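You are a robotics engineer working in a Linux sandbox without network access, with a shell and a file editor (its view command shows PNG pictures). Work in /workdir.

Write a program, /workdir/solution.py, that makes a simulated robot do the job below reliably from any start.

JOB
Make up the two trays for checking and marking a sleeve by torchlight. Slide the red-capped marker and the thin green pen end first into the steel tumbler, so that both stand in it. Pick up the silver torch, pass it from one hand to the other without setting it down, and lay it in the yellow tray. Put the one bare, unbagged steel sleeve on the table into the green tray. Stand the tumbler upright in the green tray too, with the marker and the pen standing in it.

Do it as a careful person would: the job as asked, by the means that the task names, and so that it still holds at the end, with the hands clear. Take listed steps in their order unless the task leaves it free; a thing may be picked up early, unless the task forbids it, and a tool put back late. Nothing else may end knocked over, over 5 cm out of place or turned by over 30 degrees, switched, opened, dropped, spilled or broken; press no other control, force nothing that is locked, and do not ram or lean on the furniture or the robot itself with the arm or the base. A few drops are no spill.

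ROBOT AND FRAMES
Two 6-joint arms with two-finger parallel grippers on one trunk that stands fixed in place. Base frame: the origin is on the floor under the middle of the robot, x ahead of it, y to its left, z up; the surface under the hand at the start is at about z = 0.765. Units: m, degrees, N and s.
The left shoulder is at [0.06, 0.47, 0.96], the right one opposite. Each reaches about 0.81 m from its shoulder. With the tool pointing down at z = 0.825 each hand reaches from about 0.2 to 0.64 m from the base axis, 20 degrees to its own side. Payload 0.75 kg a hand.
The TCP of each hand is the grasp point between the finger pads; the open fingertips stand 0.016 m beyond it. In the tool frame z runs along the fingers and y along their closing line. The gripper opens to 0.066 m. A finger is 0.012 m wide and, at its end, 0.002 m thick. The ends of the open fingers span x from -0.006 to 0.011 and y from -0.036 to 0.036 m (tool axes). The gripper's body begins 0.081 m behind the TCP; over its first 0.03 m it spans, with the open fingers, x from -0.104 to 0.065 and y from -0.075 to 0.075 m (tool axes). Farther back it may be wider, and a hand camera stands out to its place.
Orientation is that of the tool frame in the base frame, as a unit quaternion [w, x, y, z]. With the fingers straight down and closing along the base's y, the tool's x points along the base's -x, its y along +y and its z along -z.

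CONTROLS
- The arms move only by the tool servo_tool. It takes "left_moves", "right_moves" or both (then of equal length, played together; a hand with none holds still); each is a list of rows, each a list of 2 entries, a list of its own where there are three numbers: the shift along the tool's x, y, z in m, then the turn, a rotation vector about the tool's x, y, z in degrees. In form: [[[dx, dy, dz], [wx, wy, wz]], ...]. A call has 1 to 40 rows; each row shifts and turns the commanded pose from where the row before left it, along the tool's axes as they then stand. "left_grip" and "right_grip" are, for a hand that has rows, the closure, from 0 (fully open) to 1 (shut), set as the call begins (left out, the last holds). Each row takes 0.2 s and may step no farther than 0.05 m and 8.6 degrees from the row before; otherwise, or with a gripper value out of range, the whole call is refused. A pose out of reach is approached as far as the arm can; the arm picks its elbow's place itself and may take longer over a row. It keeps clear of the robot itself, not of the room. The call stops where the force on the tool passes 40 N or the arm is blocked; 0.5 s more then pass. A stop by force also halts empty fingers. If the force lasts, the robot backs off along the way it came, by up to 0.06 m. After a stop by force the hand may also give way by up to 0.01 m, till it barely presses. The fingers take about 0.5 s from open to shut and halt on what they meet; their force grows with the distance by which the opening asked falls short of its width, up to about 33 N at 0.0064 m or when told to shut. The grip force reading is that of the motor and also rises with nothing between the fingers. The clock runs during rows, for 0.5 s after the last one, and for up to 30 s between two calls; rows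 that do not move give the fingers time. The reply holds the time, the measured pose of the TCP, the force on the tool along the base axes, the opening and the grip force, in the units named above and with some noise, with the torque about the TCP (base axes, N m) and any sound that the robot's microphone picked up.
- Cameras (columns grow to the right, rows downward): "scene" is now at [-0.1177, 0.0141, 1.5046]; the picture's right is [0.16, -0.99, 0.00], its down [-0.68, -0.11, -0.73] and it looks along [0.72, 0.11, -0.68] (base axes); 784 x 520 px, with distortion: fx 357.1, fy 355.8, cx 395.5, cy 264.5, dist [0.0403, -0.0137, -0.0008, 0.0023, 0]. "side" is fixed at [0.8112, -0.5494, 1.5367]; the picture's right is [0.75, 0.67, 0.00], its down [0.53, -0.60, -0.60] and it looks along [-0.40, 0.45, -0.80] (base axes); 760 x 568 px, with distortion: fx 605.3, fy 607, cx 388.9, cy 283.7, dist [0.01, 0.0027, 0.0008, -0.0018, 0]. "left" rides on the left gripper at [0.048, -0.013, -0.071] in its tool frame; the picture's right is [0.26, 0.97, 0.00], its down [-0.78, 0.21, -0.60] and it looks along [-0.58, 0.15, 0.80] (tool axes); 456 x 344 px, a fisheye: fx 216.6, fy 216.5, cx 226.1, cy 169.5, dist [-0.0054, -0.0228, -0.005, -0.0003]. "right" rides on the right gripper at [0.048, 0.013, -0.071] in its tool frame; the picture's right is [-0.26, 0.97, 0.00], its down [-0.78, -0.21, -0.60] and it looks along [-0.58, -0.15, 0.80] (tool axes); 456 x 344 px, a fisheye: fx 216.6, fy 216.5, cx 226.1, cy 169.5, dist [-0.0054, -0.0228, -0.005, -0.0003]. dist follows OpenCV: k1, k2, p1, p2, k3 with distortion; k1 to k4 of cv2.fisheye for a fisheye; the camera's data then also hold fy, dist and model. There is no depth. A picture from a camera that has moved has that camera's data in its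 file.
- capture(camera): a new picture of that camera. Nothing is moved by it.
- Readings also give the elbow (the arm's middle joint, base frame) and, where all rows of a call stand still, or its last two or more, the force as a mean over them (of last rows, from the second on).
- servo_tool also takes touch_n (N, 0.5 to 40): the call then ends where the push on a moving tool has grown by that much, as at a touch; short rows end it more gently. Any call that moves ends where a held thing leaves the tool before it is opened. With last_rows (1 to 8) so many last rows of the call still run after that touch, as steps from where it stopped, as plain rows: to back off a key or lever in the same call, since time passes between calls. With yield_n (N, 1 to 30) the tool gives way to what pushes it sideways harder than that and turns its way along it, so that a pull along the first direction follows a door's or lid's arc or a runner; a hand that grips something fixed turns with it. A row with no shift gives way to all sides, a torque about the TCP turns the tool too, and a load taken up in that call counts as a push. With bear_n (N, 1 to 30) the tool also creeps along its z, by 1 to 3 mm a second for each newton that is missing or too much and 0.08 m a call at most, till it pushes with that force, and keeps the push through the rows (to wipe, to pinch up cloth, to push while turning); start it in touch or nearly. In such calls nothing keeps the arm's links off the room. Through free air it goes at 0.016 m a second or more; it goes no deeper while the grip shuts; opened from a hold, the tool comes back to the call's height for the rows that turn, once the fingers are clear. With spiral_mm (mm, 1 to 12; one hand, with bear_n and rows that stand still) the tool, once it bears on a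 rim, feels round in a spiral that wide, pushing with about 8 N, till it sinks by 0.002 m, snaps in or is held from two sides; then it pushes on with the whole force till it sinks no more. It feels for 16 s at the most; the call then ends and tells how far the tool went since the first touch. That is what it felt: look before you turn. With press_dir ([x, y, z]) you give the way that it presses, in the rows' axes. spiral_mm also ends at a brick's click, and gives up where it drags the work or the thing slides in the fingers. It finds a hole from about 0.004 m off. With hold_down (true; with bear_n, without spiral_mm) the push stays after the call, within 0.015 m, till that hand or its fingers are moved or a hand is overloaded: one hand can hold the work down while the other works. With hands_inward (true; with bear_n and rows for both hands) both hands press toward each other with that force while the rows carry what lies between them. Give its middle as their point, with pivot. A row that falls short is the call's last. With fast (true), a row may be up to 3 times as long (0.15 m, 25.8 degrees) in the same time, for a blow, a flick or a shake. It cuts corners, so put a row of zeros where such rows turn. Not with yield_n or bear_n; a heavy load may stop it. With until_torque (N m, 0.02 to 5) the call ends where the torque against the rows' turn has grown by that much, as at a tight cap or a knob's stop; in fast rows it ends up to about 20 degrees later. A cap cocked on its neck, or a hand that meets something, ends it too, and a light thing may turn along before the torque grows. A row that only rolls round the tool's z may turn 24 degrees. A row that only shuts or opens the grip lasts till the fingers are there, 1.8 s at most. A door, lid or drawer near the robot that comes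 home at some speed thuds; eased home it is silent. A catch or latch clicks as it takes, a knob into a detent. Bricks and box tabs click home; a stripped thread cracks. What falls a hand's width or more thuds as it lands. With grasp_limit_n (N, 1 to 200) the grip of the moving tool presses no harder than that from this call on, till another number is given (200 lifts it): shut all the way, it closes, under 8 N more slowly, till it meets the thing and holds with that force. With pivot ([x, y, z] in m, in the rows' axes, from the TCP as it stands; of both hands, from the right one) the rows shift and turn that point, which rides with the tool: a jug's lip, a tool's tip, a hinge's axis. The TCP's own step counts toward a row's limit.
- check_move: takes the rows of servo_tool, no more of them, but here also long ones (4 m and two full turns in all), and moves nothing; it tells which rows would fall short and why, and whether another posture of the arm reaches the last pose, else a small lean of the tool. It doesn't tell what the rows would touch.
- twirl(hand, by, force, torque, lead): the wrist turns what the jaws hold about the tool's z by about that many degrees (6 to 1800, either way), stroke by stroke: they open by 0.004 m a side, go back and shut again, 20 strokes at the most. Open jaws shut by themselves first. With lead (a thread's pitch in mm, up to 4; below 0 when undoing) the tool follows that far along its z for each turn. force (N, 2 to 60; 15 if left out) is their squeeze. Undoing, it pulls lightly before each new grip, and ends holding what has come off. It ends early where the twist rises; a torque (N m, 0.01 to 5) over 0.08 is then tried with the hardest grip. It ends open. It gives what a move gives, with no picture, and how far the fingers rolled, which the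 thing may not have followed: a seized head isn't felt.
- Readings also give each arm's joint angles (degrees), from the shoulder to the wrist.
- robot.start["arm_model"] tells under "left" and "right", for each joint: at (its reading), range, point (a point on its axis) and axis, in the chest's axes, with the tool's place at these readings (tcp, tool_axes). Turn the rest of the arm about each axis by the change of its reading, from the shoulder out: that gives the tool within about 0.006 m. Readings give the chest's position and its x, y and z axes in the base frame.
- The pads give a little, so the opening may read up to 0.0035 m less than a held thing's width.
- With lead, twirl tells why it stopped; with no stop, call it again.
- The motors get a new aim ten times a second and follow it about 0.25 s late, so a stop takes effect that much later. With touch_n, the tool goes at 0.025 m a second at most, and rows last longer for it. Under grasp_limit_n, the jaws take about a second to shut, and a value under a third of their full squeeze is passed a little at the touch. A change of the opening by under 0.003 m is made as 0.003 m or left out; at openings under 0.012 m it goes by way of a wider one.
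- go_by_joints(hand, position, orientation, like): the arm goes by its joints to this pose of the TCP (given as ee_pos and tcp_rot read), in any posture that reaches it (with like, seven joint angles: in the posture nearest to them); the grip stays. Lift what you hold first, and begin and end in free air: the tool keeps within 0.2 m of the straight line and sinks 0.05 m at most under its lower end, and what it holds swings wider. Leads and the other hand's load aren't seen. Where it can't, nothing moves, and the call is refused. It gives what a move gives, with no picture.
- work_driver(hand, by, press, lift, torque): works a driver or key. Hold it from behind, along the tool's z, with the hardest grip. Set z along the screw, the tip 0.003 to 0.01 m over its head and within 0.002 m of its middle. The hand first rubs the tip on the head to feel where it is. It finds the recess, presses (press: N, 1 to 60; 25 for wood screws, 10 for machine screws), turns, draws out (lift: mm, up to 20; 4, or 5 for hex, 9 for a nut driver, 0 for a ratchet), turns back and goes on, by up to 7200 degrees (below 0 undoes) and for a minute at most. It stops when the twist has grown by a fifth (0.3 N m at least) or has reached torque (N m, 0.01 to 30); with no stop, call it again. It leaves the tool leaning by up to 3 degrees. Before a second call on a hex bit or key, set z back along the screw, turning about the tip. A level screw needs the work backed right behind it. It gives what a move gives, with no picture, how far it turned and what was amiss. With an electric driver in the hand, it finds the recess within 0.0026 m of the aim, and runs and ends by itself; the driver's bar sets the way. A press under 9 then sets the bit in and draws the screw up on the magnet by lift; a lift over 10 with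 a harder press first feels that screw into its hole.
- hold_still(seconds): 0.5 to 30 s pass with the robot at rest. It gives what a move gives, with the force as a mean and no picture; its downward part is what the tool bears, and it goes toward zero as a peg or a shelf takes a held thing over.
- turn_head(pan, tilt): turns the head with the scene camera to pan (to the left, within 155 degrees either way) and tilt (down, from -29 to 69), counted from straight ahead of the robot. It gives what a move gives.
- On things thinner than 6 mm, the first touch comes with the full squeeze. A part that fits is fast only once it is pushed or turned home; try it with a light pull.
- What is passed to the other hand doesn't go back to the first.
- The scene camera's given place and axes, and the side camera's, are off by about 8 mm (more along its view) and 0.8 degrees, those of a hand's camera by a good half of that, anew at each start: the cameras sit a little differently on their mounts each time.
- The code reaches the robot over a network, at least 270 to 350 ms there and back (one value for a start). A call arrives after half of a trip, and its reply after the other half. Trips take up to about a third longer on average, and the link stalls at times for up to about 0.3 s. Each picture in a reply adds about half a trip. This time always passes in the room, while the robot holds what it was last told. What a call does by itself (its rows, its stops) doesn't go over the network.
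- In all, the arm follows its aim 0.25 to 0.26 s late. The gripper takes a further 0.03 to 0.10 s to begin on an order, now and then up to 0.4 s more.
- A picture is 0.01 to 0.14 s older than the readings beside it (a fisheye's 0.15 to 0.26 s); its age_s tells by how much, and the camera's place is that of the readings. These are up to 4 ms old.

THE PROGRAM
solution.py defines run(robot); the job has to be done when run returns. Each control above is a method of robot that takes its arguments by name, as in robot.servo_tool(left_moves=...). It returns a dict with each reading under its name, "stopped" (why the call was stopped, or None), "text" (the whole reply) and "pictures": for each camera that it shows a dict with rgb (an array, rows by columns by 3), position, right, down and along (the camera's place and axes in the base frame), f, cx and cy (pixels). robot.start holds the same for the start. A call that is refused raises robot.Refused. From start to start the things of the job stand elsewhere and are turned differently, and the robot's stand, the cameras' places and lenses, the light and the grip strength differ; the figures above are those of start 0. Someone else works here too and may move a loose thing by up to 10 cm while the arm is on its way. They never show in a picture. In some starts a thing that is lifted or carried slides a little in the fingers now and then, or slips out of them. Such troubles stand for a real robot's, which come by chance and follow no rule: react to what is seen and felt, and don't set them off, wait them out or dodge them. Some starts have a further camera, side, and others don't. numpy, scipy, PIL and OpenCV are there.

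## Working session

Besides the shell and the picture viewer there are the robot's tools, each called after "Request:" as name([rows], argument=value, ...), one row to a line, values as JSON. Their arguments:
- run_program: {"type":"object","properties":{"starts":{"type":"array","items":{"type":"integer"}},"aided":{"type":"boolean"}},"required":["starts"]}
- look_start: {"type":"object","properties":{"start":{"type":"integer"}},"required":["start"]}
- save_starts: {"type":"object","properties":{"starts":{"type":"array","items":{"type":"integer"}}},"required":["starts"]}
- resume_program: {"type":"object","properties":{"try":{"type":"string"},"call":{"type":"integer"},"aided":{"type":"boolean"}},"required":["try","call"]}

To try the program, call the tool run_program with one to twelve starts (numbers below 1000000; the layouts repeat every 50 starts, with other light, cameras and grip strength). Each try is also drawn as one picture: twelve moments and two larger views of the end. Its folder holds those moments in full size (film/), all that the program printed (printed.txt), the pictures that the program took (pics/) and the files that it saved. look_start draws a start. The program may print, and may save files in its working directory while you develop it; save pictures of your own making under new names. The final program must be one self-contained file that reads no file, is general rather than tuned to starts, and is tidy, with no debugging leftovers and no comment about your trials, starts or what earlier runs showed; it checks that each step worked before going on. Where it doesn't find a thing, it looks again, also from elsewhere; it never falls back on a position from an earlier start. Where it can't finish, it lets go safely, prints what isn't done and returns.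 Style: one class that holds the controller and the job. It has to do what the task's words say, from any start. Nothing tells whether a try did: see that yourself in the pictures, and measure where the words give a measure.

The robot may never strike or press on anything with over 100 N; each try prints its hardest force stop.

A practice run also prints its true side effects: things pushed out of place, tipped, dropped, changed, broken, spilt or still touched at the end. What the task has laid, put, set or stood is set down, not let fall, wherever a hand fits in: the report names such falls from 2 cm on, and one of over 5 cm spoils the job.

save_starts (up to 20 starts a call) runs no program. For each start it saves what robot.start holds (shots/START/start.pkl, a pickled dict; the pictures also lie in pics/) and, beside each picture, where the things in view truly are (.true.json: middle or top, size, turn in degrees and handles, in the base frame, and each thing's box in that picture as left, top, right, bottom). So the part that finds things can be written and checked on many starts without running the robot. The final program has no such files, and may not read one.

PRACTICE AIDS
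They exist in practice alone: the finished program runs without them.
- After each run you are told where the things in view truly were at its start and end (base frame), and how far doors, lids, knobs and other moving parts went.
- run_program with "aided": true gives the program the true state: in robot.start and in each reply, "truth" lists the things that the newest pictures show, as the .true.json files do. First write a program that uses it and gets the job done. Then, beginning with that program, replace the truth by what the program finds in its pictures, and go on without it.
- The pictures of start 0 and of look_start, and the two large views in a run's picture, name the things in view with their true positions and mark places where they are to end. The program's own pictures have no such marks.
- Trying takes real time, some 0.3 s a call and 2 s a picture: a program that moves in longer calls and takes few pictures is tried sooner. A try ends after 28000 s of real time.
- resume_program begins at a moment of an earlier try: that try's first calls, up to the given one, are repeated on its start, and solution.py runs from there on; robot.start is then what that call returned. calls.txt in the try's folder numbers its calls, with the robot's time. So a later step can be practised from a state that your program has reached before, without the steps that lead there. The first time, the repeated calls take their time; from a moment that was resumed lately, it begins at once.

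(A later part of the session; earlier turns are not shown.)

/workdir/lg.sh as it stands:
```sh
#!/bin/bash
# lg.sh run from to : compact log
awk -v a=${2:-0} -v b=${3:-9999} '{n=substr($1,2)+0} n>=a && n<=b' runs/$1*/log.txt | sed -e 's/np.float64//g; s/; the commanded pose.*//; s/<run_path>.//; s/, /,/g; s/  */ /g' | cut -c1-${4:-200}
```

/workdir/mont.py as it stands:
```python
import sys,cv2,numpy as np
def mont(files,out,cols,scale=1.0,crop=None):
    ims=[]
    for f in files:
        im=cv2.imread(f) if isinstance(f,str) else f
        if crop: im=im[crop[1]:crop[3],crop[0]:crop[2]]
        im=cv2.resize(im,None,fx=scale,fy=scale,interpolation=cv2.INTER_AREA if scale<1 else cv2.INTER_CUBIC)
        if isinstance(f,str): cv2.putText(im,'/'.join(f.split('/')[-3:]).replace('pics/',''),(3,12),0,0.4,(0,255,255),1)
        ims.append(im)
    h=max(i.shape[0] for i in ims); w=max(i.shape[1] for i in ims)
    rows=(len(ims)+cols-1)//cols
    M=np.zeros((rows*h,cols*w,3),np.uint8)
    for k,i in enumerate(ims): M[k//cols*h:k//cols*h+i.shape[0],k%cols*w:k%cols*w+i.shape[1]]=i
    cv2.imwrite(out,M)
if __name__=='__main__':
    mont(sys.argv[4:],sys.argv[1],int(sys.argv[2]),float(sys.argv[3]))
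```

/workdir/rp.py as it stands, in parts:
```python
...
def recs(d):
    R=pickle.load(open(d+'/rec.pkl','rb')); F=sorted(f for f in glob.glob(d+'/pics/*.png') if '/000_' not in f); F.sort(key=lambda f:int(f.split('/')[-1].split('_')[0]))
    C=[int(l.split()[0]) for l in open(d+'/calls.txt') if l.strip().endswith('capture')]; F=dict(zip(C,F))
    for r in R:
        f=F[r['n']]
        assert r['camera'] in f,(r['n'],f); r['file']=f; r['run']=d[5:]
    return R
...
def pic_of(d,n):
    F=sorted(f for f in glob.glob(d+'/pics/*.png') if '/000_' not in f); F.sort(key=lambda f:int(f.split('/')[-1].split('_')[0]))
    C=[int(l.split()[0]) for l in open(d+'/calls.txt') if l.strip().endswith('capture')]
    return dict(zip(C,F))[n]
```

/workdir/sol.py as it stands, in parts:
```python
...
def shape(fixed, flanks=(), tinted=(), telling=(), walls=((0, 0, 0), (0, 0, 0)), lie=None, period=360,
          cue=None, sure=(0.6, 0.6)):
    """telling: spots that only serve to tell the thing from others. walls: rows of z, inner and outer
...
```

```bash
cd /workdir; ls runs/033_start184/film | tail -3; python - <<'EOF'
from rp import *
import cv2,json
R=recs('runs/033_start184')
ims=[]
for r in R:
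    if 'torch' in r['truth'] and r['n']>125 and r['camera']!='scene' or r['n'] in (137,138,139): print(r['n'],r['camera'],r['truth'].get('torch',{}).get('centre'))
EOF
./lg.sh 033_start184 118 140 170 | grep -v "green tray \|\] marker\|\] sleeve\|\] pen\|\] tumbler"
```

```text
09_359s.png
10_422s.png
11_463s.png
126 right [0.578, -0.208, 0.791]
137 left [0.578, -0.208, 0.791]
139 left [0.578, -0.208, 0.791]
141 left [0.578, -0.208, 0.791]
145 left [0.578, -0.208, 0.791]
148 left [0.578, -0.208, 0.791]
150 left [0.578, -0.208, 0.791]
163 left [0.578, -0.208, 0.791]
165 left [0.578, -0.208, 0.791]
171 left [0.578, -0.208, 0.791]
173 left [0.578, -0.208, 0.791]
175 left [0.578, -0.208, 0.791]
181 left [0.578, -0.208, 0.791]
189 left [0.578, -0.208, 0.791]
[118] travel right [0.517,-0.08,0.85] err [0.8,-0.6,1.2] [-0.0,0.3,-0.0] q [39.0,38.0,80.0,8.0,31.0,-15.0] F [-12.9,-11.6,2.4] w 0.0657 0.0
[119] LOOK right ('sleeve',) d [1.2,-1.4,-1.9] e [0.2,1.0,-0.8]
[119] yellow tray ok [(0.68,0.42,0.8)] est-true [3.7,-1.0,0.5] tilt 0
[119] torch ok [(0.58,0.44,2.3)] est-true [0.6,-1.2,-3.3] tilt 36
[119] plan_pick right sleeve middle of the table (3.68,'gap',0.034,'z',[0.36,0.38,-0.85],'x',[-0.58,-0.62,-0.52])
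[120] slide right [0.527,-0.069,0.825] err [-1.0,-0.2,-0.1] [-0.0,-0.2,-0.2] q [40.0,42.0,77.0,7.0,29.0,-13.0] F [-13.8,-12.3,2.4] w 0.0337 0.1
[121] slide right [0.54,-0.056,0.795] err [-1.7,-1.7,-2.1] [-0.1,-0.0,0.2] q [40.0,49.0,71.0,7.0,29.0,-14.0] F [-14.0,-12.7,5.4] w 0.0337 0.1
[121] pressed right [0.54,-0.056,0.795] err [-1.7,-1.7,-2.1] [-0.1,-0.0,0.2] q [40.0,49.0,71.0,7.0,29.0,-14.0] F [-14.0,-12.7,5.4] w 0.0337 0.1
[122] grip right 0 -> 0.0119 21.8 F [-6.3,-5.1,5.0]
[123] LOOK right () d [0.8,-1.4,-2.0] e [0.1,1.0,-0.9]
[124] slide right [0.538,-0.056,0.843] err [-3.3,-2.2,-18.3] [-1.3,0.9,0.3] q [40.0,46.0,69.0,6.0,35.0,-13.0] F [-0.4,-1.3,-13.9] w 0.0119 22.1
[125] slide right [0.538,-0.056,0.843] err [-0.5,0.3,-0.3] [0.0,0.4,-0.3] q [40.0,44.0,69.0,7.0,36.0,-12.0] F [-0.5,-0.8,-14.0] w 0.0119 21.8
[126] LOOK right () d [0.9,-1.7,-1.8] e [0.1,1.0,-1.0]
[127] travel right [0.406,0.007,0.847] err [3.6,-0.5,11.4] [0.6,-1.6,-0.0] q [46.0,43.0,68.0,31.0,55.0,-76.0] F [-13.6,-14.6,-1.3] w 0.0119 22.4
[128] slide right [0.406,0.007,0.835] err [-0.9,0.3,-2.0] [0.0,0.2,0.2] q [46.0,46.0,68.0,32.0,54.0,-77.0] F [-16.6,-16.6,-1.6] w 0.0119 22.2
[129] slide right [0.406,0.007,0.789] err [0.7,2.3,3.4] [0.4,-0.1,0.3] q [46.0,50.0,68.0,34.0,50.0,-81.0] F [0.3,-0.7,3.7] w 0.0119 21.8
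[130] pressed right [0.406,0.007,0.792] err [0.7,2.8,0.4] [0.5,-0.2,0.1] q [46.0,50.0,68.0,34.0,50.0,-80.0] F [-2.3,-3.2,1.1] w 0.0119 21.7
[131] grip right 0.034 -> 0.034 0.0 F [-12.8,-12.8,1.9]
[132] slide right [0.417,-0.024,0.854] err [1.5,0.9,2.9] [0.2,-0.2,-0.0] q [42.0,41.0,72.0,33.0,55.0,-81.0] F [15.4,14.6,-5.6] w 0.034 0.0
[133] travel right [0.28,-0.47,1.06] err [-3.0,-0.4,5.9] [0.5,-1.5,-0.1] q [-0.0,-29.0,116.0,1.0,90.0,-2.0] F [10.9,0.8,4.3] w 0.034 0.0
[134] grip right 0.066 -> 0.066 0.0 F [8.8,1.9,6.2]
[135] LOOK scene ('sleeve','green tray') d [-4.1,-0.4,-8.4] e [0.2,0.0,-0.7]
[135] yellow tray ok [(0.79,0.82,0.4)] 
[135] torch ok [(0.5,1.0,0.8)] est-true [1.0,-1.4,-3.3] tilt 36
[136] travel left [0.39,0.038,0.94] err [-0.1,-0.6,-6.0] [-0.1,1.6,-0.2] q [-51.0,33.0,66.0,-6.0,70.0,6.0] F [-13.3,17.1,-1.2] w 0.066 0.0
[137] LOOK left ('sleeve',) d [-0.4,1.0,-2.8] e [3.3,-2.6,-5.0]
[137] torch ok [(0.47,1.0,0.8)] est-true [0.7,-1.3,-3.3] tilt 36
[138] travel left [0.357,0.025,0.857] err [0.8,-1.7,0.9] [0.0,-0.3,0.2] q [-55.0,35.0,78.0,-4.0,55.0,1.0] F [2.6,-1.4,5.8] w 0.066 0.0
[139] LOOK left ('sleeve',) d [-0.7,0.9,-3.4] e [3.2,-2.5,-5.4]
[139] yellow tray ok [(0.7,0.81,1.4)] est-true [3.5,-1.1,0.5] tilt 0
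[139] torch ok [(0.48,1.0,0.5)] est-true [0.8,-1.3,-3.3] tilt 36
[140] travel left [0.349,-0.001,0.857] err [0.3,1.0,0.2] [-0.2,-0.3,-0.1] q [-57.0,38.0,73.0,-4.0,57.0,-1.0] F [-11.4,18.4,-0.1] w 0.066 0.1
```

```bash
cd /workdir; python - <<'EOF'
from rp import *
import cv2
d='runs/033_start184'
a=cv2.imread(pic_of(d,119)); b=cv2.imread(pic_of(d,187)); c=cv2.imread(pic_of(d,139))
h=460
def z(im,x0,y0,x1,y1):
    im=im[y0:y1,x0:x1]; return cv2.resize(im,(int(im.shape[1]*h/im.shape[0]),h),interpolation=cv2.INTER_CUBIC)
cv2.imwrite('v/a.png',np.hstack([z(a,0,0,456,344),z(b,420,210,540,300)]))
EOF
grep -n "pressed right" runs/033_start184/log.txt | sed -n 1,6p | cut -c1-200; ./lg.sh 033_start184 100 112 170 | grep -v "green tray \|\] marker\|\] sleeve\|\] pen\|\] tumbler"
```

```text
34:[12] pressed right [0.435, -0.215, 0.782] err [0.2, -2.4, -1.5] [0.1, -0.6, -0.2] q [39.0, 42.0, 84.0, -13.0, 67.0, -42.0] F [9.8, 9.9, 2.2] w 0.0439 0.0
53:[23] pressed right [0.52, 0.037, 0.88] err [-0.1, 0.4, 3.3] [0.1, 0.2, -0.2] q [34.0, 59.0, 60.0, 97.0, 53.0, -118.0] F [0.4, -0.8, 3.0] w 0.0188 21.9
92:[38] pressed right [0.371, -0.228, 0.78] err [0.1, 0.1, 0.8] [-0.1, -0.1, 0.3] q [33.0, 26.0, 113.0, 15.0, 40.0, 86.0] F [-5.8, -5.8, 7.3] w 0.0353 0.1
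112:[49] pressed right [0.487, 0.064, 0.891] err [1.9, -2.0, 2.4] [-0.1, -0.3, -0.4] q [63.0, 55.0, 67.0, -108.0, 51.0, 124.0] F [-8.0, -16.2, 5.3] w 0.0109 22.1
241:[95] pressed right [0.388, -0.041, 0.838] err [-1.0, 1.3, -0.6] [0.2, -0.2, -0.1] q [38.0, 38.0, 92.0, 67.0, 49.0, -12.0] F [-10.7, -9.2, 4.9] w 0.0419 0.0
262:[109] pressed right [0.572, -0.229, 0.782] err [4.1, 0.8, 7.3] [0.3, -0.8, -0.4] q [20.0, 46.0, 74.0, 20.0, 47.0, 96.0] F [-4.2, -1.8, 0.1] w 0.0267 22.3
[100] travel left [0.28,0.47,1.06] err [-0.8,0.7,4.4] [-0.4,-1.0,0.2] q [2.0,-28.0,116.0,-3.0,90.0,-2.0] F [13.5,-1.0,4.8] w 0.066 0.0
[101] LOOK right () d [-3.5,0.1,2.4] e [-0.7,1.9,0.1]
[101] torch ok [(0.48,0.46,1.8),(0.46,0.46,1.2)] est-true [-0.5,-1.6,0.0] tilt 12 held [19.5,-0.3,1.0] axis [0.977,-0.017,0.213]
[102] travel right [0.456,-0.331,0.853] err [0.2,-1.5,-1.6] [0.2,0.3,0.0] q [-2.0,25.0,115.0,65.0,57.0,40.0] F [-12.7,-2.2,2.6] w 0.0267 22.3
[103] LOOK right ('yellow tray','torch') d [-0.1,1.0,2.7] e [0.9,1.9,-0.1]
[103] yellow tray ok [(0.76,0.75,1.7)] est-true [2.7,-1.9,0.5] tilt 0
[103] torch ok [(0.5,0.46,1.8),(0.49,0.46,1.1)] est-true [-1.3,-2.9,0.4] tilt 42 held [19.3,-0.3,1.0] axis [0.977,-0.016,0.212]
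[104] travel right [0.573,-0.21,0.854] err [-3.3,-0.5,-3.7] [-0.0,0.5,0.0] q [19.0,40.0,75.0,33.0,51.0,91.0] F [-16.0,-6.6,2.1] w 0.0267 22.1
[105] GONE? yellow tray False 0.39 [(0.52,1.9),(0.53,0.6),(0.93,1.5)] seat moved [-0.4,0.3,-0.4] [-0.2,-3.0,0.9]
[106] slide right [0.572,-0.209,0.811] err [0.4,-0.1,2.3] [-0.4,-0.2,-0.1] q [18.0,44.0,77.0,39.0,47.0,82.0] F [3.8,1.5,3.0] w 0.0264 21.9
[107] slide right [0.572,-0.234,0.809] err [-1.8,-1.0,-5.3] [0.2,0.6,0.3] q [15.0,44.0,80.0,41.0,47.0,77.0] F [19.5,6.9,-10.3] w 0.0264 21.9
[108] slide right [0.572,-0.229,0.779] err [3.1,0.1,9.4] [0.4,-0.9,-0.4] q [20.0,46.0,75.0,21.0,46.0,95.0] F [-18.2,-7.7,4.9] w 0.0267 21.6
[109] pressed right [0.572,-0.229,0.782] err [4.1,0.8,7.3] [0.3,-0.8,-0.4] q [20.0,46.0,74.0,20.0,47.0,96.0] F [-4.2,-1.8,0.1] w 0.0267 22.3
[110] grip right 0.042 -> 0.0416 0.0 F [6.9,0.9,0.7]
[111] slide right [0.567,-0.25,0.856] err [-0.3,-0.1,2.1] [0.3,0.0,-0.0] q [18.0,36.0,78.0,20.0,53.0,96.0] F [14.7,5.2,-6.1] w 0.0416 0.0
[112] travel right [0.28,-0.47,1.06] err [-3.2,0.1,5.3] [0.3,-1.9,-0.2] q [-0.0,-29.0,117.0,1.0,89.0,-2.0] F [10.7,0.7,3.7] w 0.0416 0.0
```

View /workdir/v/a.png

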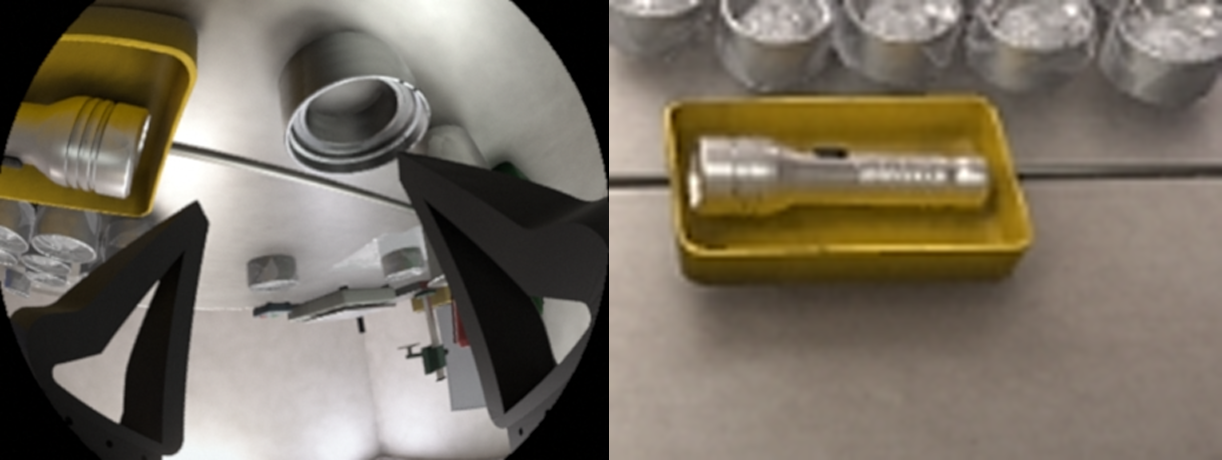

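Request:
run_program(starts=[186,203,204,205,206,207,208,209,210,211,212,213], aided=true)

```text
start 186: the program ran to its end; ended at 480 s after 213 calls; force stops 1, the hardest at 40 N; side effects: pen on the floor; picture: runs/034_start186/film.png
truly, at the start (base frame, m): marker pen middle [0.42, -0.16, 0.774], turned 90.0 degrees; tumbler top [0.49, -0.003, 0.769], turned -86.0 degrees; pen middle [0.345, -0.24, 0.77], turned 110.0 degrees; torch middle [0.36, 0.177, 0.787], turned 93.0 degrees; yellow sample tray top [0.512, -0.223, 0.767], turned 86.0 degrees; bare steel sleeve middle [0.391, -0.005, 0.782], turned 152.0 degrees; green bore-ok tray top [0.553, 0.204, 0.767], turned -93.0 degrees; steel tumbler middle [0.49, -0.003, 0.814], turned -86.0 degrees; yellow sample tray middle [0.512, -0.223, 0.782], turned 86.0 degrees; green bore-ok tray middle [0.553, 0.204, 0.782], turned -93.0 degrees
truly, at the end (base frame, m): marker pen middle [0.548, 0.235, 0.839], turned 174.0 degrees; tumbler top [0.559, 0.244, 0.773], turned -54.0 degrees; pen middle [0.184, -0.511, 0.005], turned 137.0 degrees; torch middle [0.524, -0.233, 0.787], turned 89.0 degrees; yellow sample tray top [0.521, -0.232, 0.767], turned 88.0 degrees; bare steel sleeve middle [0.552, 0.161, 0.786], turned 174.0 degrees; green bore-ok tray top [0.553, 0.204, 0.767], turned -93.0 degrees; steel tumbler middle [0.559, 0.244, 0.818], turned -54.0 degrees; lid middle [0.5, -0.72, 1.013], turned 90.0 degrees; green water bottle middle [0.5, -0.72, 0.891], turned 90.0 degrees; yellow sample tray middle [0.521, -0.232, 0.782], turned 88.0 degrees
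Setback: the pen does not sit in the right hand as planned.
Setback: the right hand was stopped in row 1 (right hand): the force on the tool passed its limit at 40 N (the readings are from after the stop); the commanded pose is now the measured one.
Not done: the pen is not seen in the tumbler.

start 203: the program ran to its end; ended at 473 s after 182 calls; force stops 0; side effects: none; picture: runs/034_start203/film.png
truly, at the start (base frame, m): marker pen middle [0.403, -0.273, 0.774], turned -81.0 degrees; tumbler top [0.598, -0.093, 0.769], turned 110.0 degrees; pen middle [0.343, -0.214, 0.77], turned 91.0 degrees; torch middle [0.373, 0.105, 0.787], turned -18.0 degrees; yellow sample tray top [0.525, -0.279, 0.767], turned 103.0 degrees; bare steel sleeve middle [0.38, -0.065, 0.782], turned 65.0 degrees; green bore-ok tray top [0.56, 0.12, 0.767], turned 90.0 degrees; steel tumbler middle [0.598, -0.093, 0.814], turned 110.0 degrees; yellow sample tray middle [0.525, -0.279, 0.782], turned 103.0 degrees; green bore-ok tray middle [0.56, 0.12, 0.782], turned 90.0 degrees; bagged steel sleeve middle [0.713, -0.289, 0.783], turned -172.0 degrees; bagged steel sleeve middle [0.74, -0.215, 0.783], turned -70.0 degrees; bagged steel sleeve middle [0.713, -0.365, 0.783], turned 112.0 degrees; bagged steel sleeve middle [0.715, 0.16, 0.785], turned 130.0 degrees
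truly, at the end (base frame, m): marker pen middle [0.574, 0.167, 0.839], turned 64.0 degrees; tumbler top [0.562, 0.158, 0.773], turned 114.0 degrees; pen middle [0.554, 0.15, 0.836], turned 78.0 degrees; torch middle [0.524, -0.27, 0.785], turned 100.0 degrees; yellow sample tray top [0.522, -0.275, 0.767], turned 102.0 degrees; bare steel sleeve middle [0.567, 0.078, 0.786], turned 104.0 degrees; green bore-ok tray top [0.56, 0.12, 0.767], turned 90.0 degrees; steel tumbler middle [0.562, 0.158, 0.818], turned 114.0 degrees; lid middle [0.5, -0.82, 1.013], turned 90.0 degrees; yellow sample tray middle [0.522, -0.275, 0.782], turned 102.0 degrees
truly, parts that move: height gauge's slide slides from 0 (shut) to 140 (open) mm: 140 at the start, 140 to 140 on the way, 140 at the end
Setback: the torch is not where it was.
Done: both trays are made up.

start 204: the program ran to its end; ended at 377 s after 151 calls; force stops 0; side effects: none; picture: runs/034_start204/film.png
truly, at the start (base frame, m): marker pen middle [0.437, -0.162, 0.774], turned -58.0 degrees; tumbler top [0.557, 0.038, 0.769], turned -165.0 degrees; pen middle [0.405, -0.08, 0.77], turned 0.0 degrees; torch middle [0.376, 0.228, 0.787], turned 161.0 degrees; yellow sample tray top [0.57, -0.2, 0.767], turned 90.0 degrees; bare steel sleeve middle [0.377, 0.003, 0.782], turned -15.0 degrees; green bore-ok tray top [0.56, 0.22, 0.767], turned 90.0 degrees; steel tumbler middle [0.557, 0.038, 0.814], turned -165.0 degrees; yellow sample tray middle [0.57, -0.2, 0.782], turned 90.0 degrees; green bore-ok tray middle [0.56, 0.22, 0.782], turned 90.0 degrees; bagged steel sleeve middle [0.713, -0.189, 0.783], turned -172.0 degrees
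truly, at the end (base frame, m): marker pen middle [0.556, 0.248, 0.84], turned 39.0 degrees; tumbler top [0.56, 0.267, 0.773], turned -86.0 degrees; pen middle [0.576, 0.265, 0.837], turned 126.0 degrees; torch middle [0.573, -0.208, 0.787], turned 95.0 degrees; yellow sample tray top [0.571, -0.206, 0.767], turned 90.0 degrees; bare steel sleeve middle [0.563, 0.178, 0.786], turned 38.0 degrees; green bore-ok tray top [0.56, 0.22, 0.767], turned 90.0 degrees; steel tumbler middle [0.56, 0.267, 0.818], turned -86.0 degrees; lid middle [0.5, -0.72, 1.013], turned 90.0 degrees; green water bottle middle [0.5, -0.72, 0.891], turned 90.0 degrees
Done: both trays are made up.

start 205: the program ran to its end; ended at 373 s after 150 calls; force stops 0; side effects: none; picture: runs/034_start205/film.png
truly, at the start (base frame, m): marker pen middle [0.414, -0.118, 0.774], turned 84.0 degrees; tumbler top [0.611, 0.057, 0.769], turned -134.0 degrees; pen middle [0.35, -0.251, 0.77], turned -154.0 degrees; torch middle [0.41, 0.198, 0.787], turned -137.0 degrees; yellow sample tray top [0.516, -0.221, 0.767], turned 94.0 degrees; bare steel sleeve middle [0.498, 0.013, 0.782], turned 156.0 degrees; green bore-ok tray top [0.56, 0.22, 0.767], turned 90.0 degrees; steel tumbler middle [0.611, 0.057, 0.814], turned -134.0 degrees; yellow sample tray middle [0.516, -0.221, 0.782], turned 94.0 degrees; green bore-ok tray middle [0.56, 0.22, 0.782], turned 90.0 degrees; bagged steel sleeve middle [0.713, -0.189, 0.783], turned -172.0 degrees
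truly, at the end (base frame, m): marker pen middle [0.555, 0.248, 0.84], turned 55.0 degrees; tumbler top [0.562, 0.258, 0.773], turned -145.0 degrees; pen middle [0.552, 0.264, 0.835], turned -2.0 degrees; torch middle [0.521, -0.227, 0.787], turned 97.0 degrees; yellow sample tray top [0.517, -0.224, 0.767], turned 94.0 degrees; bare steel sleeve middle [0.567, 0.18, 0.786], turned -150.0 degrees; green bore-ok tray top [0.56, 0.22, 0.767], turned 90.0 degrees; steel tumbler middle [0.562, 0.258, 0.818], turned -145.0 degrees; green water bottle middle [0.5, -0.72, 0.891], turned 90.0 degrees
Done: both trays are made up.

start 206: the program ran to its end; ended at 386 s after 155 calls; force stops 0; side effects: none; picture: runs/034_start206/film.png
truly, at the start (base frame, m): marker pen middle [0.422, -0.227, 0.774], turned -107.0 degrees; tumbler top [0.458, 0.015, 0.769], turned -36.0 degrees; pen middle [0.344, -0.136, 0.77], turned 75.0 degrees; torch middle [0.38, 0.17, 0.787], turned -66.0 degrees; yellow sample tray top [0.554, -0.175, 0.767], turned 74.0 degrees; bare steel sleeve middle [0.328, 0.028, 0.782], turned 94.0 degrees; green bore-ok tray top [0.559, 0.21, 0.767], turned 93.0 degrees; steel tumbler middle [0.458, 0.015, 0.814], turned -36.0 degrees; yellow sample tray middle [0.554, -0.175, 0.782], turned 74.0 degrees; green bore-ok tray middle [0.559, 0.21, 0.782], turned 93.0 degrees
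truly, at the end (base frame, m): marker pen middle [0.574, 0.239, 0.84], turned -59.0 degrees; tumbler top [0.566, 0.253, 0.773], turned 0.0 degrees; pen middle [0.567, 0.266, 0.836], turned -135.0 degrees; torch middle [0.549, -0.182, 0.785], turned 75.0 degrees; yellow sample tray top [0.551, -0.184, 0.767], turned 74.0 degrees; bare steel sleeve middle [0.56, 0.174, 0.786], turned 26.0 degrees; green bore-ok tray top [0.559, 0.21, 0.767], turned 93.0 degrees; steel tumbler middle [0.566, 0.253, 0.818], turned 0.0 degrees; green water bottle middle [0.5, -0.72, 0.891], turned 90.0 degrees
Done: both trays are made up.

start 207: the program ran to its end; ended at 502 s after 206 calls; force stops 0; side effects: none; picture: runs/034_start207/film.png
truly, at the start (base frame, m): marker pen middle [0.457, -0.144, 0.774], turned 79.0 degrees; tumbler top [0.614, -0.056, 0.769], turned 175.0 degrees; pen middle [0.345, -0.157, 0.77], turned -131.0 degrees; torch middle [0.452, 0.195, 0.787], turned -98.0 degrees; yellow sample tray top [0.576, -0.209, 0.767], turned -92.0 degrees; bare steel sleeve middle [0.461, -0.01, 0.782], turned 39.0 degrees; green bore-ok tray top [0.56, 0.22, 0.767], turned 90.0 degrees; steel tumbler middle [0.614, -0.056, 0.814], turned 175.0 degrees; green bore-ok tray middle [0.56, 0.22, 0.782], turned 90.0 degrees; yellow sample tray middle [0.576, -0.209, 0.782], turned -92.0 degrees
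truly, at the end (base frame, m): marker pen middle [0.578, 0.257, 0.84], turned -161.0 degrees; tumbler top [0.562, 0.26, 0.773], turned 171.0 degrees; pen middle [0.571, 0.27, 0.836], turned -168.0 degrees; torch middle [0.584, -0.216, 0.787], turned 91.0 degrees; yellow sample tray top [0.576, -0.214, 0.767], turned -92.0 degrees; bare steel sleeve middle [0.563, 0.178, 0.786], turned 73.0 degrees; green bore-ok tray top [0.56, 0.22, 0.767], turned 90.0 degrees; steel tumbler middle [0.562, 0.26, 0.818], turned 171.0 degrees; lid middle [0.5, -0.72, 1.013], turned 90.0 degrees; green water bottle middle [0.5, -0.72, 0.891], turned 90.0 degrees
Setback: the right hand closed to 0.000 m on the pen.
Setback: the right hand closed to 0.011 m on the tumbler.
Done: both trays are made up.

start 208: the program ran to its end; ended at 470 s after 186 calls; force stops 0; side effects: none; picture: runs/034_start208/film.png
truly, at the start (base frame, m): marker pen middle [0.405, -0.249, 0.774], turned -91.0 degrees; tumbler top [0.519, 0.002, 0.769], turned -158.0 degrees; pen middle [0.387, -0.129, 0.77], turned -20.0 degrees; torch middle [0.364, 0.163, 0.787], turned 41.0 degrees; yellow sample tray top [0.521, -0.278, 0.767], turned -75.0 degrees; bare steel sleeve middle [0.364, -0.025, 0.782], turned 159.0 degrees; green bore-ok tray top [0.543, 0.162, 0.767], turned 91.0 degrees; steel tumbler middle [0.519, 0.002, 0.814], turned -158.0 degrees; yellow sample tray middle [0.521, -0.278, 0.782], turned -75.0 degrees; green bore-ok tray middle [0.543, 0.162, 0.782], turned 91.0 degrees
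truly, at the end (base frame, m): marker pen middle [0.566, 0.203, 0.841], turned -163.0 degrees; tumbler top [0.549, 0.202, 0.773], turned -122.0 degrees; pen middle [0.558, 0.193, 0.836], turned 161.0 degrees; torch middle [0.533, -0.281, 0.785], turned 107.0 degrees; yellow sample tray top [0.522, -0.282, 0.767], turned -74.0 degrees; bare steel sleeve middle [0.548, 0.12, 0.786], turned -160.0 degrees; green bore-ok tray top [0.543, 0.162, 0.767], turned 91.0 degrees; steel tumbler middle [0.549, 0.202, 0.818], turned -122.0 degrees; lid middle [0.5, -0.77, 1.013], turned 90.0 degrees; green water bottle middle [0.5, -0.77, 0.891], turned 90.0 degrees; yellow sample tray middle [0.522, -0.282, 0.782], turned -74.0 degrees
Setback: the right hand closed to 0.000 m on the marker.
Setback: the torch met something on its way down.
Setback: the left hand was stopped in row 3 (left hand): the held thing left the tool; the commanded pose is now the measured one.
Done: both trays are made up.

start 209: the program ran to its end; ended at 437 s after 173 calls; force stops 0; side effects: none; picture: runs/034_start209/film.png
truly, at the start (base frame, m): marker pen middle [0.459, -0.125, 0.774], turned -81.0 degrees; tumbler top [0.547, 0.084, 0.769], turned -100.0 degrees; pen middle [0.386, -0.213, 0.77], turned 77.0 degrees; torch middle [0.427, 0.227, 0.787], turned -137.0 degrees; yellow sample tray top [0.601, -0.132, 0.767], turned -176.0 degrees; bare steel sleeve middle [0.415, 0.064, 0.782], turned 125.0 degrees; green bore-ok tray top [0.581, 0.247, 0.767], turned -88.0 degrees; steel tumbler middle [0.547, 0.084, 0.814], turned -100.0 degrees; green bore-ok tray middle [0.581, 0.247, 0.782], turned -88.0 degrees; yellow sample tray middle [0.601,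 -0.132, 0.782], turned -176.0 degrees; bagged steel sleeve middle [0.765, 0.31, 0.785], turned 130.0 degrees; milky bag middle [0.766, 0.328, 0.767]; milky bag middle [0.769, 0.318, 0.766]
truly, at the end (base frame, m): marker pen middle [0.604, 0.209, 0.84], turned 72.0 degrees; tumbler top [0.587, 0.202, 0.773], turned -70.0 degrees; pen middle [0.574, 0.199, 0.835], turned -144.0 degrees; torch middle [0.596, -0.132, 0.787], turned 6.0 degrees; yellow sample tray top [0.594, -0.132, 0.767], turned -177.0 degrees; bare steel sleeve middle [0.584, 0.288, 0.786], turned 154.0 degrees; green bore-ok tray top [0.581, 0.247, 0.767], turned -88.0 degrees; steel tumbler middle [0.587, 0.202, 0.818], turned -70.0 degrees; lid middle [0.55, -0.67, 1.013], turned 90.0 degrees; green water bottle middle [0.55, -0.67, 0.891], turned 90.0 degrees
Done: both trays are made up.

start 210: the program ran to its end; ended at 374 s after 149 calls; force stops 0; side effects: none; picture: runs/034_start210/film.png
truly, at the start (base frame, m): marker pen middle [0.457, -0.187, 0.774], turned 71.0 degrees; tumbler top [0.521, 0.046, 0.769], turned 116.0 degrees; pen middle [0.385, -0.195, 0.77], turned -108.0 degrees; torch middle [0.362, 0.167, 0.787], turned -31.0 degrees; yellow sample tray top [0.57, -0.2, 0.767], turned 90.0 degrees; bare steel sleeve middle [0.442, -0.06, 0.782], turned 175.0 degrees; green bore-ok tray top [0.56, 0.22, 0.767], turned 90.0 degrees; steel tumbler middle [0.521, 0.046, 0.814], turned 116.0 degrees; yellow sample tray middle [0.57, -0.2, 0.782], turned 90.0 degrees; green bore-ok tray middle [0.56, 0.22, 0.782], turned 90.0 degrees
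truly, at the end (base frame, m): marker pen middle [0.583, 0.256, 0.841], turned -179.0 degrees; tumbler top [0.566, 0.26, 0.773], turned 145.0 degrees; pen middle [0.568, 0.247, 0.836], turned 142.0 degrees; torch middle [0.589, -0.208, 0.787], turned 93.0 degrees; yellow sample tray top [0.569, -0.206, 0.767], turned 89.0 degrees; bare steel sleeve middle [0.561, 0.182, 0.786], turned 136.0 degrees; green bore-ok tray top [0.56, 0.22, 0.767], turned 90.0 degrees; steel tumbler middle [0.566, 0.26, 0.818], turned 145.0 degrees; green water bottle middle [0.5, -0.72, 0.891], turned 90.0 degrees
Done: both trays are made up.

start 211: the program ran to its end; ended at 367 s after 149 calls; force stops 0; side effects: none; picture: runs/034_start211/film.png
truly, at the start (base frame, m): marker pen middle [0.401, -0.237, 0.774], turned 95.0 degrees; tumbler top [0.545, 0.038, 0.769], turned -92.0 degrees; pen middle [0.355, -0.105, 0.77], turned 82.0 degrees; torch middle [0.363, 0.225, 0.787], turned -70.0 degrees; yellow sample tray top [0.547, -0.175, 0.767], turned 115.0 degrees; bare steel sleeve middle [0.382, 0.036, 0.782], turned 57.0 degrees; green bore-ok tray top [0.539, 0.238, 0.767], turned 79.0 degrees; steel tumbler middle [0.545, 0.038, 0.814], turned -92.0 degrees; yellow sample tray middle [0.547, -0.175, 0.782], turned 115.0 degrees; green bore-ok tray middle [0.539, 0.238, 0.782], turned 79.0 degrees; bagged steel sleeve middle [0.713, -0.189, 0.783], turned -172.0 degrees
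truly, at the end (base frame, m): marker pen middle [0.54, 0.178, 0.84], turned -86.0 degrees; tumbler top [0.532, 0.195, 0.773], turned -70.0 degrees; pen middle [0.524, 0.187, 0.836], turned 68.0 degrees; torch middle [0.571, -0.178, 0.787], turned 118.0 degrees; yellow sample tray top [0.549, -0.183, 0.767], turned 114.0 degrees; bare steel sleeve middle [0.549, 0.278, 0.786], turned 96.0 degrees; green bore-ok tray top [0.539, 0.238, 0.767], turned 79.0 degrees; steel tumbler middle [0.532, 0.195, 0.818], turned -70.0 degrees; green water bottle middle [0.5, -0.72, 0.891], turned 90.0 degrees
Done: both trays are made up.

start 212: the program ran to its end; ended at 422 s after 168 calls; force stops 0; side effects: none; picture: runs/034_start212/film.png
truly, at the start (base frame, m): marker pen middle [0.471, -0.173, 0.774], turned 85.0 degrees; tumbler top [0.613, 0.038, 0.769], turned 143.0 degrees; pen middle [0.392, -0.281, 0.77], turned -8.0 degrees; torch middle [0.429, 0.195, 0.787], turned 84.0 degrees; yellow sample tray top [0.57, -0.2, 0.767], turned 90.0 degrees; bare steel sleeve middle [0.364, -0.019, 0.782], turned -26.0 degrees; green bore-ok tray top [0.56, 0.22, 0.767], turned 90.0 degrees; steel tumbler middle [0.613, 0.038, 0.814], turned 143.0 degrees; green bore-ok tray middle [0.56, 0.22, 0.782], turned 90.0 degrees; yellow sample tray middle [0.57, -0.2, 0.782], turned 90.0 degrees
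truly, at the end (base frame, m): marker pen middle [0.579, 0.268, 0.84], turned 163.0 degrees; tumbler top [0.561, 0.26, 0.773], turned 95.0 degrees; pen middle [0.57, 0.253, 0.836], turned -37.0 degrees; torch middle [0.581, -0.211, 0.787], turned 93.0 degrees; yellow sample tray top [0.571, -0.209, 0.767], turned 90.0 degrees; bare steel sleeve middle [0.563, 0.176, 0.786], turned 25.0 degrees; green bore-ok tray top [0.56, 0.22, 0.767], turned 90.0 degrees; steel tumbler middle [0.561, 0.26, 0.818], turned 95.0 degrees; green water bottle middle [0.5, -0.72, 0.891], turned 90.0 degrees
Setback: the left hand was stopped in row 9 (left hand): the held thing left the tool; the commanded pose is now the measured one.
Done: both trays are made up.

start 213: the program ran to its end; ended at 518 s after 214 calls; force stops 0; side effects: none; picture: runs/034_start213/film.png
truly, at the start (base frame, m): marker pen middle [0.381, -0.06, 0.774], turned 112.0 degrees; tumbler top [0.548, 0.091, 0.769], turned -90.0 degrees; pen middle [0.34, -0.207, 0.77], turned -116.0 degrees; torch middle [0.362, 0.28, 0.787], turned -36.0 degrees; yellow sample tray top [0.539, -0.131, 0.767], turned -71.0 degrees; bare steel sleeve middle [0.431, 0.08, 0.782], turned -102.0 degrees; green bore-ok tray top [0.56, 0.27, 0.767], turned 90.0 degrees; steel tumbler middle [0.548, 0.091, 0.814], turned -90.0 degrees; green bore-ok tray middle [0.56, 0.27, 0.782], turned 90.0 degrees; yellow sample tray middle [0.539, -0.131, 0.782], turned -71.0 degrees; bagged steel sleeve middle [0.715, 0.31, 0.785], turned 130.0 degrees; milky bag middle [0.716, 0.328, 0.767]
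truly, at the end (base frame, m): marker pen middle [0.566, 0.241, 0.838], turned 107.0 degrees; tumbler top [0.561, 0.227, 0.773], turned -76.0 degrees; pen middle [0.562, 0.217, 0.835], turned 117.0 degrees; torch middle [0.561, -0.13, 0.787], turned 111.0 degrees; yellow sample tray top [0.541, -0.131, 0.767], turned -71.0 degrees; bare steel sleeve middle [0.562, 0.313, 0.786], turned -62.0 degrees; green bore-ok tray top [0.56, 0.27, 0.767], turned 90.0 degrees; steel tumbler middle [0.561, 0.227, 0.818], turned -76.0 degrees; lid middle [0.5, -0.67, 1.013], turned 90.0 degrees; green water bottle middle [0.5, -0.67, 0.891], turned 90.0 degrees
Setback: the right hand was stopped in row 9 (right hand): the held thing left the tool; the commanded pose is now the measured one.
Setback: the right hand was stopped in row 9 (right hand): the held thing left the tool; the commanded pose is now the measured one.
Setback: the left hand was stopped in row 9 (left hand): the held thing left the tool; the commanded pose is now the measured one.
Setback: the left hand was stopped in row 9 (left hand): the held thing left the tool; the commanded pose is now the measured one.
Done: both trays are made up.
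```

```bash
cd /workdir; grep -n "RECOVER\|=====" runs/034_start186/log.txt | cut -c1-120 | head; ./lg.sh 034_start186 29 62 190 | grep -v " yellow tray\| green tray \|\] torch\|\] sleeve\|\] marker\|\] tumbler" | head -50
```

```text
9:[4] ===== marker 67 18 10.8
73:[30] ===== pen 239 25 86.8
105:[42] RECOVER the pen does not sit in the right hand as planned
138:[57] RECOVER the right hand was stopped in row 1 (right hand): the force on the tool passed its limit at 40 N (the r
267:[106] ===== torch 604 48 237.1
350:[143] ===== sleeve 819 58 326.6
405:[167] ===== tumbler 952 65 384.3
[29] grip right 0.066 -> 0.066 0.2 F [-3.0,0.3,-3.4]
[30] LOOK scene ('marker','tumbler') d [-3.2,1.6,1.8] e [0.5,-0.2,-0.7]
[30] pen ok [(0.58,1.0,0.3)] est-true [-0.2,-4.0,0.0] tilt 0
[30] ===== pen 239 25 86.8
[31] LOOK scene ('pen','tumbler') d [-3.7,1.9,2.0] e [0.5,-0.2,-0.7]
[31] pen ok [(0.58,1.0,0.3)] est-true [-0.4,-4.2,0.0] tilt 0
[31] plan_pick left pen tumbler None
[31] plan_pick right pen tumbler (6.3,'gap',0.036,'z',[-0.15,0.41,-0.9],'x',[-0.3,0.85,0.44])
[31] plan_pick right pen tumbler (6.3,'gap',0.036,'z',[-0.15,0.41,-0.9],'x',[-0.3,0.85,0.44])
[32] travel right [0.385,-0.318,0.914] err [-0.2,-0.7,-5.8] [-0.2,0.5,0.2] q [11.0,10.0,112.0,28.0,67.0,70.0] F [-8.2,-3.1,1.4] w 0.066 0.0
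[33] LOOK right ('pen',) d [2.1,-1.9,1.7] e [0.5,-2.2,0.8]
[33] pen ok [(0.6,1.0,1.2)] est-true [1.5,-2.2,0.0] tilt 0
[33] plan_pick right pen tumbler (6.07,'gap',0.036,'z',[-0.11,0.29,-0.95],'x',[-0.33,0.89,0.31])
[34] travel right [0.372,-0.271,0.842] err [-0.7,0.9,1.0] [0.1,0.4,-0.3] q [23.0,17.0,115.0,24.0,52.0,79.0] F [3.5,1.0,5.4] w 0.066 0.0
[35] LOOK right ('pen',) d [2.4,-2.0,1.1] e [0.6,-2.0,1.0]
[35] pen ok [(0.64,1.0,0.7)] est-true [1.5,-2.5,0.0] tilt 0
[35] plan_pick right pen tumbler (4.56,'gap',0.036,'z',[-0.15,0.41,-0.9],'x',[-0.31,0.84,0.44])
[36] grip right 0.036 -> 0.036 0.0 F [3.5,0.6,5.4]
[37] travel right [0.376,-0.323,0.842] err [1.0,1.4,1.7] [0.3,-0.2,0.1] q [11.0,16.0,118.0,32.0,56.0,62.0] F [12.4,2.8,-6.2] w 0.036 0.0
[38] slide right [0.371,-0.308,0.811] err [-0.9,-0.5,0.8] [0.2,-0.0,0.1] q [13.0,21.0,120.0,35.0,51.0,59.0] F [3.9,-0.4,6.5] w 0.036 0.1
[39] slide right [0.365,-0.293,0.777] err [2.4,-3.4,4.7] [-0.0,-0.2,0.1] q [16.0,25.0,120.0,38.0,46.0,57.0] F [-0.7,-7.2,18.9] w 0.035 0.2
[40] pressed right [0.366,-0.294,0.779] err [1.8,-2.2,2.0] [0.0,-0.1,0.1] q [16.0,25.0,120.0,38.0,46.0,57.0] F [-3.1,-3.8,13.5] w 0.0351 0.1
[41] grip right 0 -> 0.009 33.0 F [-0.9,-1.6,8.1]
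[42] LOOK right () d [2.4,-3.0,0.9] e [0.2,-2.2,0.8]
[42] pen MISS [(0.06,0.82,3.2),(0.38,0.64,3.7)] est-true [-20.1,58.8,1.0] tilt 22 held [45.2,-0.0,32.6] axis [0.899,-0.0,0.438]
[42] RECOVER the pen does not sit in the right hand as planned
[43] grip right 0.029 -> 0.029 0.1 F [-0.3,0.2,1.5]
[44] slide right [0.376,-0.316,0.826] err [-0.5,-0.9,-0.4] [-0.5,0.3,-0.0] q [12.0,19.0,118.0,33.0,53.0,61.0] F [-2.3,1.5,-9.6] w 0.029 0.0
[45] travel right [0.28,-0.47,1.06] err [-1.5,0.3,3.2] [0.0,-0.6,-0.3] q [1.0,-26.0,115.0,-0.0,93.0,3.0] F [1.7,1.2,-7.9] w 0.029 0.0
[46] grip right 0.066 -> 0.066 0.0 F [-3.5,0.1,-2.6]
[47] LOOK scene ('pen','tumbler') d [-3.4,3.1,2.3] e [0.5,-0.2,-0.7]
[47] pen ok [(0.07,1.0,1.1),(0.55,1.0,3.9),(0.55,1.0,0.8),(0.55,1.0,0.5)] est-true [-0.2,-3.9,0.0] tilt 18
[47] plan_pick left pen tumbler None
[47] plan_pick right pen tumbler (3.13,'gap',0.036,'z',[-0.14,0.42,-0.9],'x',[-0.28,0.85,0.44])
[47] plan_pick right pen tumbler (3.13,'gap',0.036,'z',[-0.14,0.42,-0.9],'x',[-0.28,0.85,0.44])
[48] travel right [0.409,-0.38,0.914] err [0.5,0.7,-7.0] [-0.1,1.0,0.0] q [1.0,13.0,108.0,26.0,72.0,64.0] F [-12.0,-1.6,0.6] w 0.066 0.0
[49] LOOK right ('pen',) d [2.9,-2.9,-0.2] e [0.1,-1.7,0.2]
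[49] pen ok [(0.61,1.0,1.2)] est-true [1.4,-3.6,0.0] tilt 18
[49] plan_pick right pen tumbler (5.64,'gap',0.036,'z',[-0.14,0.42,-0.9],'x',[-0.29,0.85,0.44])
[50] travel right [0.399,-0.385,0.878] err [-2.2,-0.0,0.6] [-0.2,-0.2,0.2] q [1.0,13.0,114.0,27.0,65.0,59.0] F [2.4,0.8,5.9] w 0.066 0.1
[51] LOOK right ('pen',) d [2.5,-3.9,0.2] e [0.1,-1.8,0.2]
[51] pen ok [(0.57,1.0,0.3)] est-true [1.8,-3.9,0.0] tilt 18
[51] plan_pick right pen tumbler (3.08,'gap',0.036,'z',[-0.1,0.29,-0.95],'x',[-0.31,0.9,0.31])
[52] grip right 0.036 -> 0.036 0.1 F [-1.8,-0.1,4.1]
[53] travel right [0.397,-0.377,0.847] err [1.3,-0.5,1.9] [0.1,-0.3,0.0] q [6.0,15.0,116.0,21.0,56.0,65.0] F [1.8,-0.9,4.8] w 0.036 0.1
[54] slide right [0.393,-0.367,0.813] err [0.2,0.1,0.3] [-0.2,-0.1,-0.1] q [8.0,19.0,118.0,23.0,50.0,64.0] F [3.4,-0.2,5.7] w 0.036 0.0
[55] slide right [0.39,-0.356,0.777] err [1.8,-0.9,4.2] [0.1,-0.3,0.3] q [10.0,24.0,119.0,26.0,44.0,61.0] F [5.2,-6.1,22.9] w 0.0369 2.9
[56] pressed right [0.39,-0.356,0.78] err [1.3,-0.0,1.4] [0.2,-0.2,0.4] q [9.0,24.0,119.0,27.0,44.0,61.0] F [-4.3,-4.4,14.6] w 0.0367 1.7
[57] RECOVER the right hand was stopped in row 1 (right hand): the force on the tool passed its limit at 40 N (the readings are from after the stop)
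[58] grip right 0.011 -> 0.0106 1.8 F [0.2,-1.9,2.8]
```

```bash
cd /workdir; ./lg.sh 034_start186 57 70 190 | grep -v " yellow tray\| green tray \|\] torch\|\] sleeve\|\] marker\|\] tumbler" | head -24; python mont.py v/a.png 3 0.5 runs/034_start186/o035_right.jpg runs/034_start186/o042_right.jpg runs/034_start186/o051_right.jpg; python - <<'EOF'
from rp import *
for r in recs('runs/034_start186'):
    if 30<r['n']<66 and 'pen' in r['truth']: t=r['truth']['pen']; print(r['n'],t['centre'],t['yaw'],t.get('tilt'))
EOF
```

```text
[57] RECOVER the right hand was stopped in row 1 (right hand): the force on the tool passed its limit at 40 N (the readings are from after the stop)
[58] grip right 0.011 -> 0.0106 1.8 F [0.2,-1.9,2.8]
[59] slide right [0.394,-0.371,0.829] err [-0.4,-0.2,-0.3] [-0.1,0.1,-0.1] q [7.0,17.0,117.0,23.0,53.0,64.0] F [-1.9,0.5,-8.7] w 0.0106 1.6
[60] travel right [0.28,-0.47,1.06] err [-2.1,-0.6,2.7] [-0.0,-0.8,-0.0] q [1.0,-27.0,115.0,-0.0,92.0,2.0] F [1.8,1.8,-6.9] w 0.0106 1.3
[61] grip right 0.066 -> 0.0655 0.1 F [-3.1,0.3,-2.6]
[62] LOOK scene ('pen','tumbler') d [-3.4,4.2,2.8] e [0.5,-0.2,-0.7]
[62] pen MISS [(-0.35,1.0,0.0)] est-true [188.9,205.1,765.0] tilt 179
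[63] travel right [0.36,-0.334,0.96] err [0.7,-1.0,-6.4] [0.1,1.1,0.1] q [24.0,-1.0,112.0,0.0,71.0,-2.0] F [-10.6,-5.6,-0.7] w 0.0655 0.1
[64] LOOK right ('pen','pen') d [1.1,-0.1,1.2] e [1.2,-1.4,1.4]
[64] pen MISS [(-0.33,1.0,0.0)] est-true [189.7,204.9,765.0] tilt 179
[65] travel right [0.32,-0.254,0.92] err [0.8,2.3,0.0] [0.3,-0.0,-0.2] q [40.0,3.0,114.0,-0.0,64.0,14.0] F [2.2,0.3,6.7] w 0.0655 0.0
[66] LOOK right ('pen','pen') d [-0.2,1.0,1.4] e [1.4,-1.1,1.4]
[66] pen MISS [(-0.33,1.0,0.0)] est-true [190.2,204.9,765.0] tilt 179
[67] travel right [0.28,-0.47,1.06] err [-3.0,-0.1,2.5] [-0.4,-0.4,0.4] q [1.0,-26.0,115.0,-1.0,93.0,2.0] F [4.7,0.9,-4.3] w 0.0655 0.0
[68] LOOK scene ('pen',) d [-2.6,4.6,2.7] e [0.5,-0.2,-0.7]
[68] pen MISS [(0.02,0.21,0.0)] low 
[70] LOOK scene ('pen',) d [-2.5,4.3,3.7] e [0.4,-0.5,-0.8]
[70] pen MISS [(0.06,0.24,0.0),(0.05,0.16,0.0),(0.03,0.2,0.0)] low 
31 [0.345, -0.24, 0.77] 110.0 0
33 [0.345, -0.24, 0.77] 110.0 0
35 [0.345, -0.24, 0.77] 110.0 0
42 [0.37, -0.303, 0.771] 109.0 22
47 [0.371, -0.302, 0.77] 109.0 18
49 [0.371, -0.302, 0.77] 109.0 18
51 [0.371, -0.302, 0.77] 109.0 18
62 [0.184, -0.511, 0.005] 137.0 179
64 [0.184, -0.511, 0.005] 137.0 179
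```

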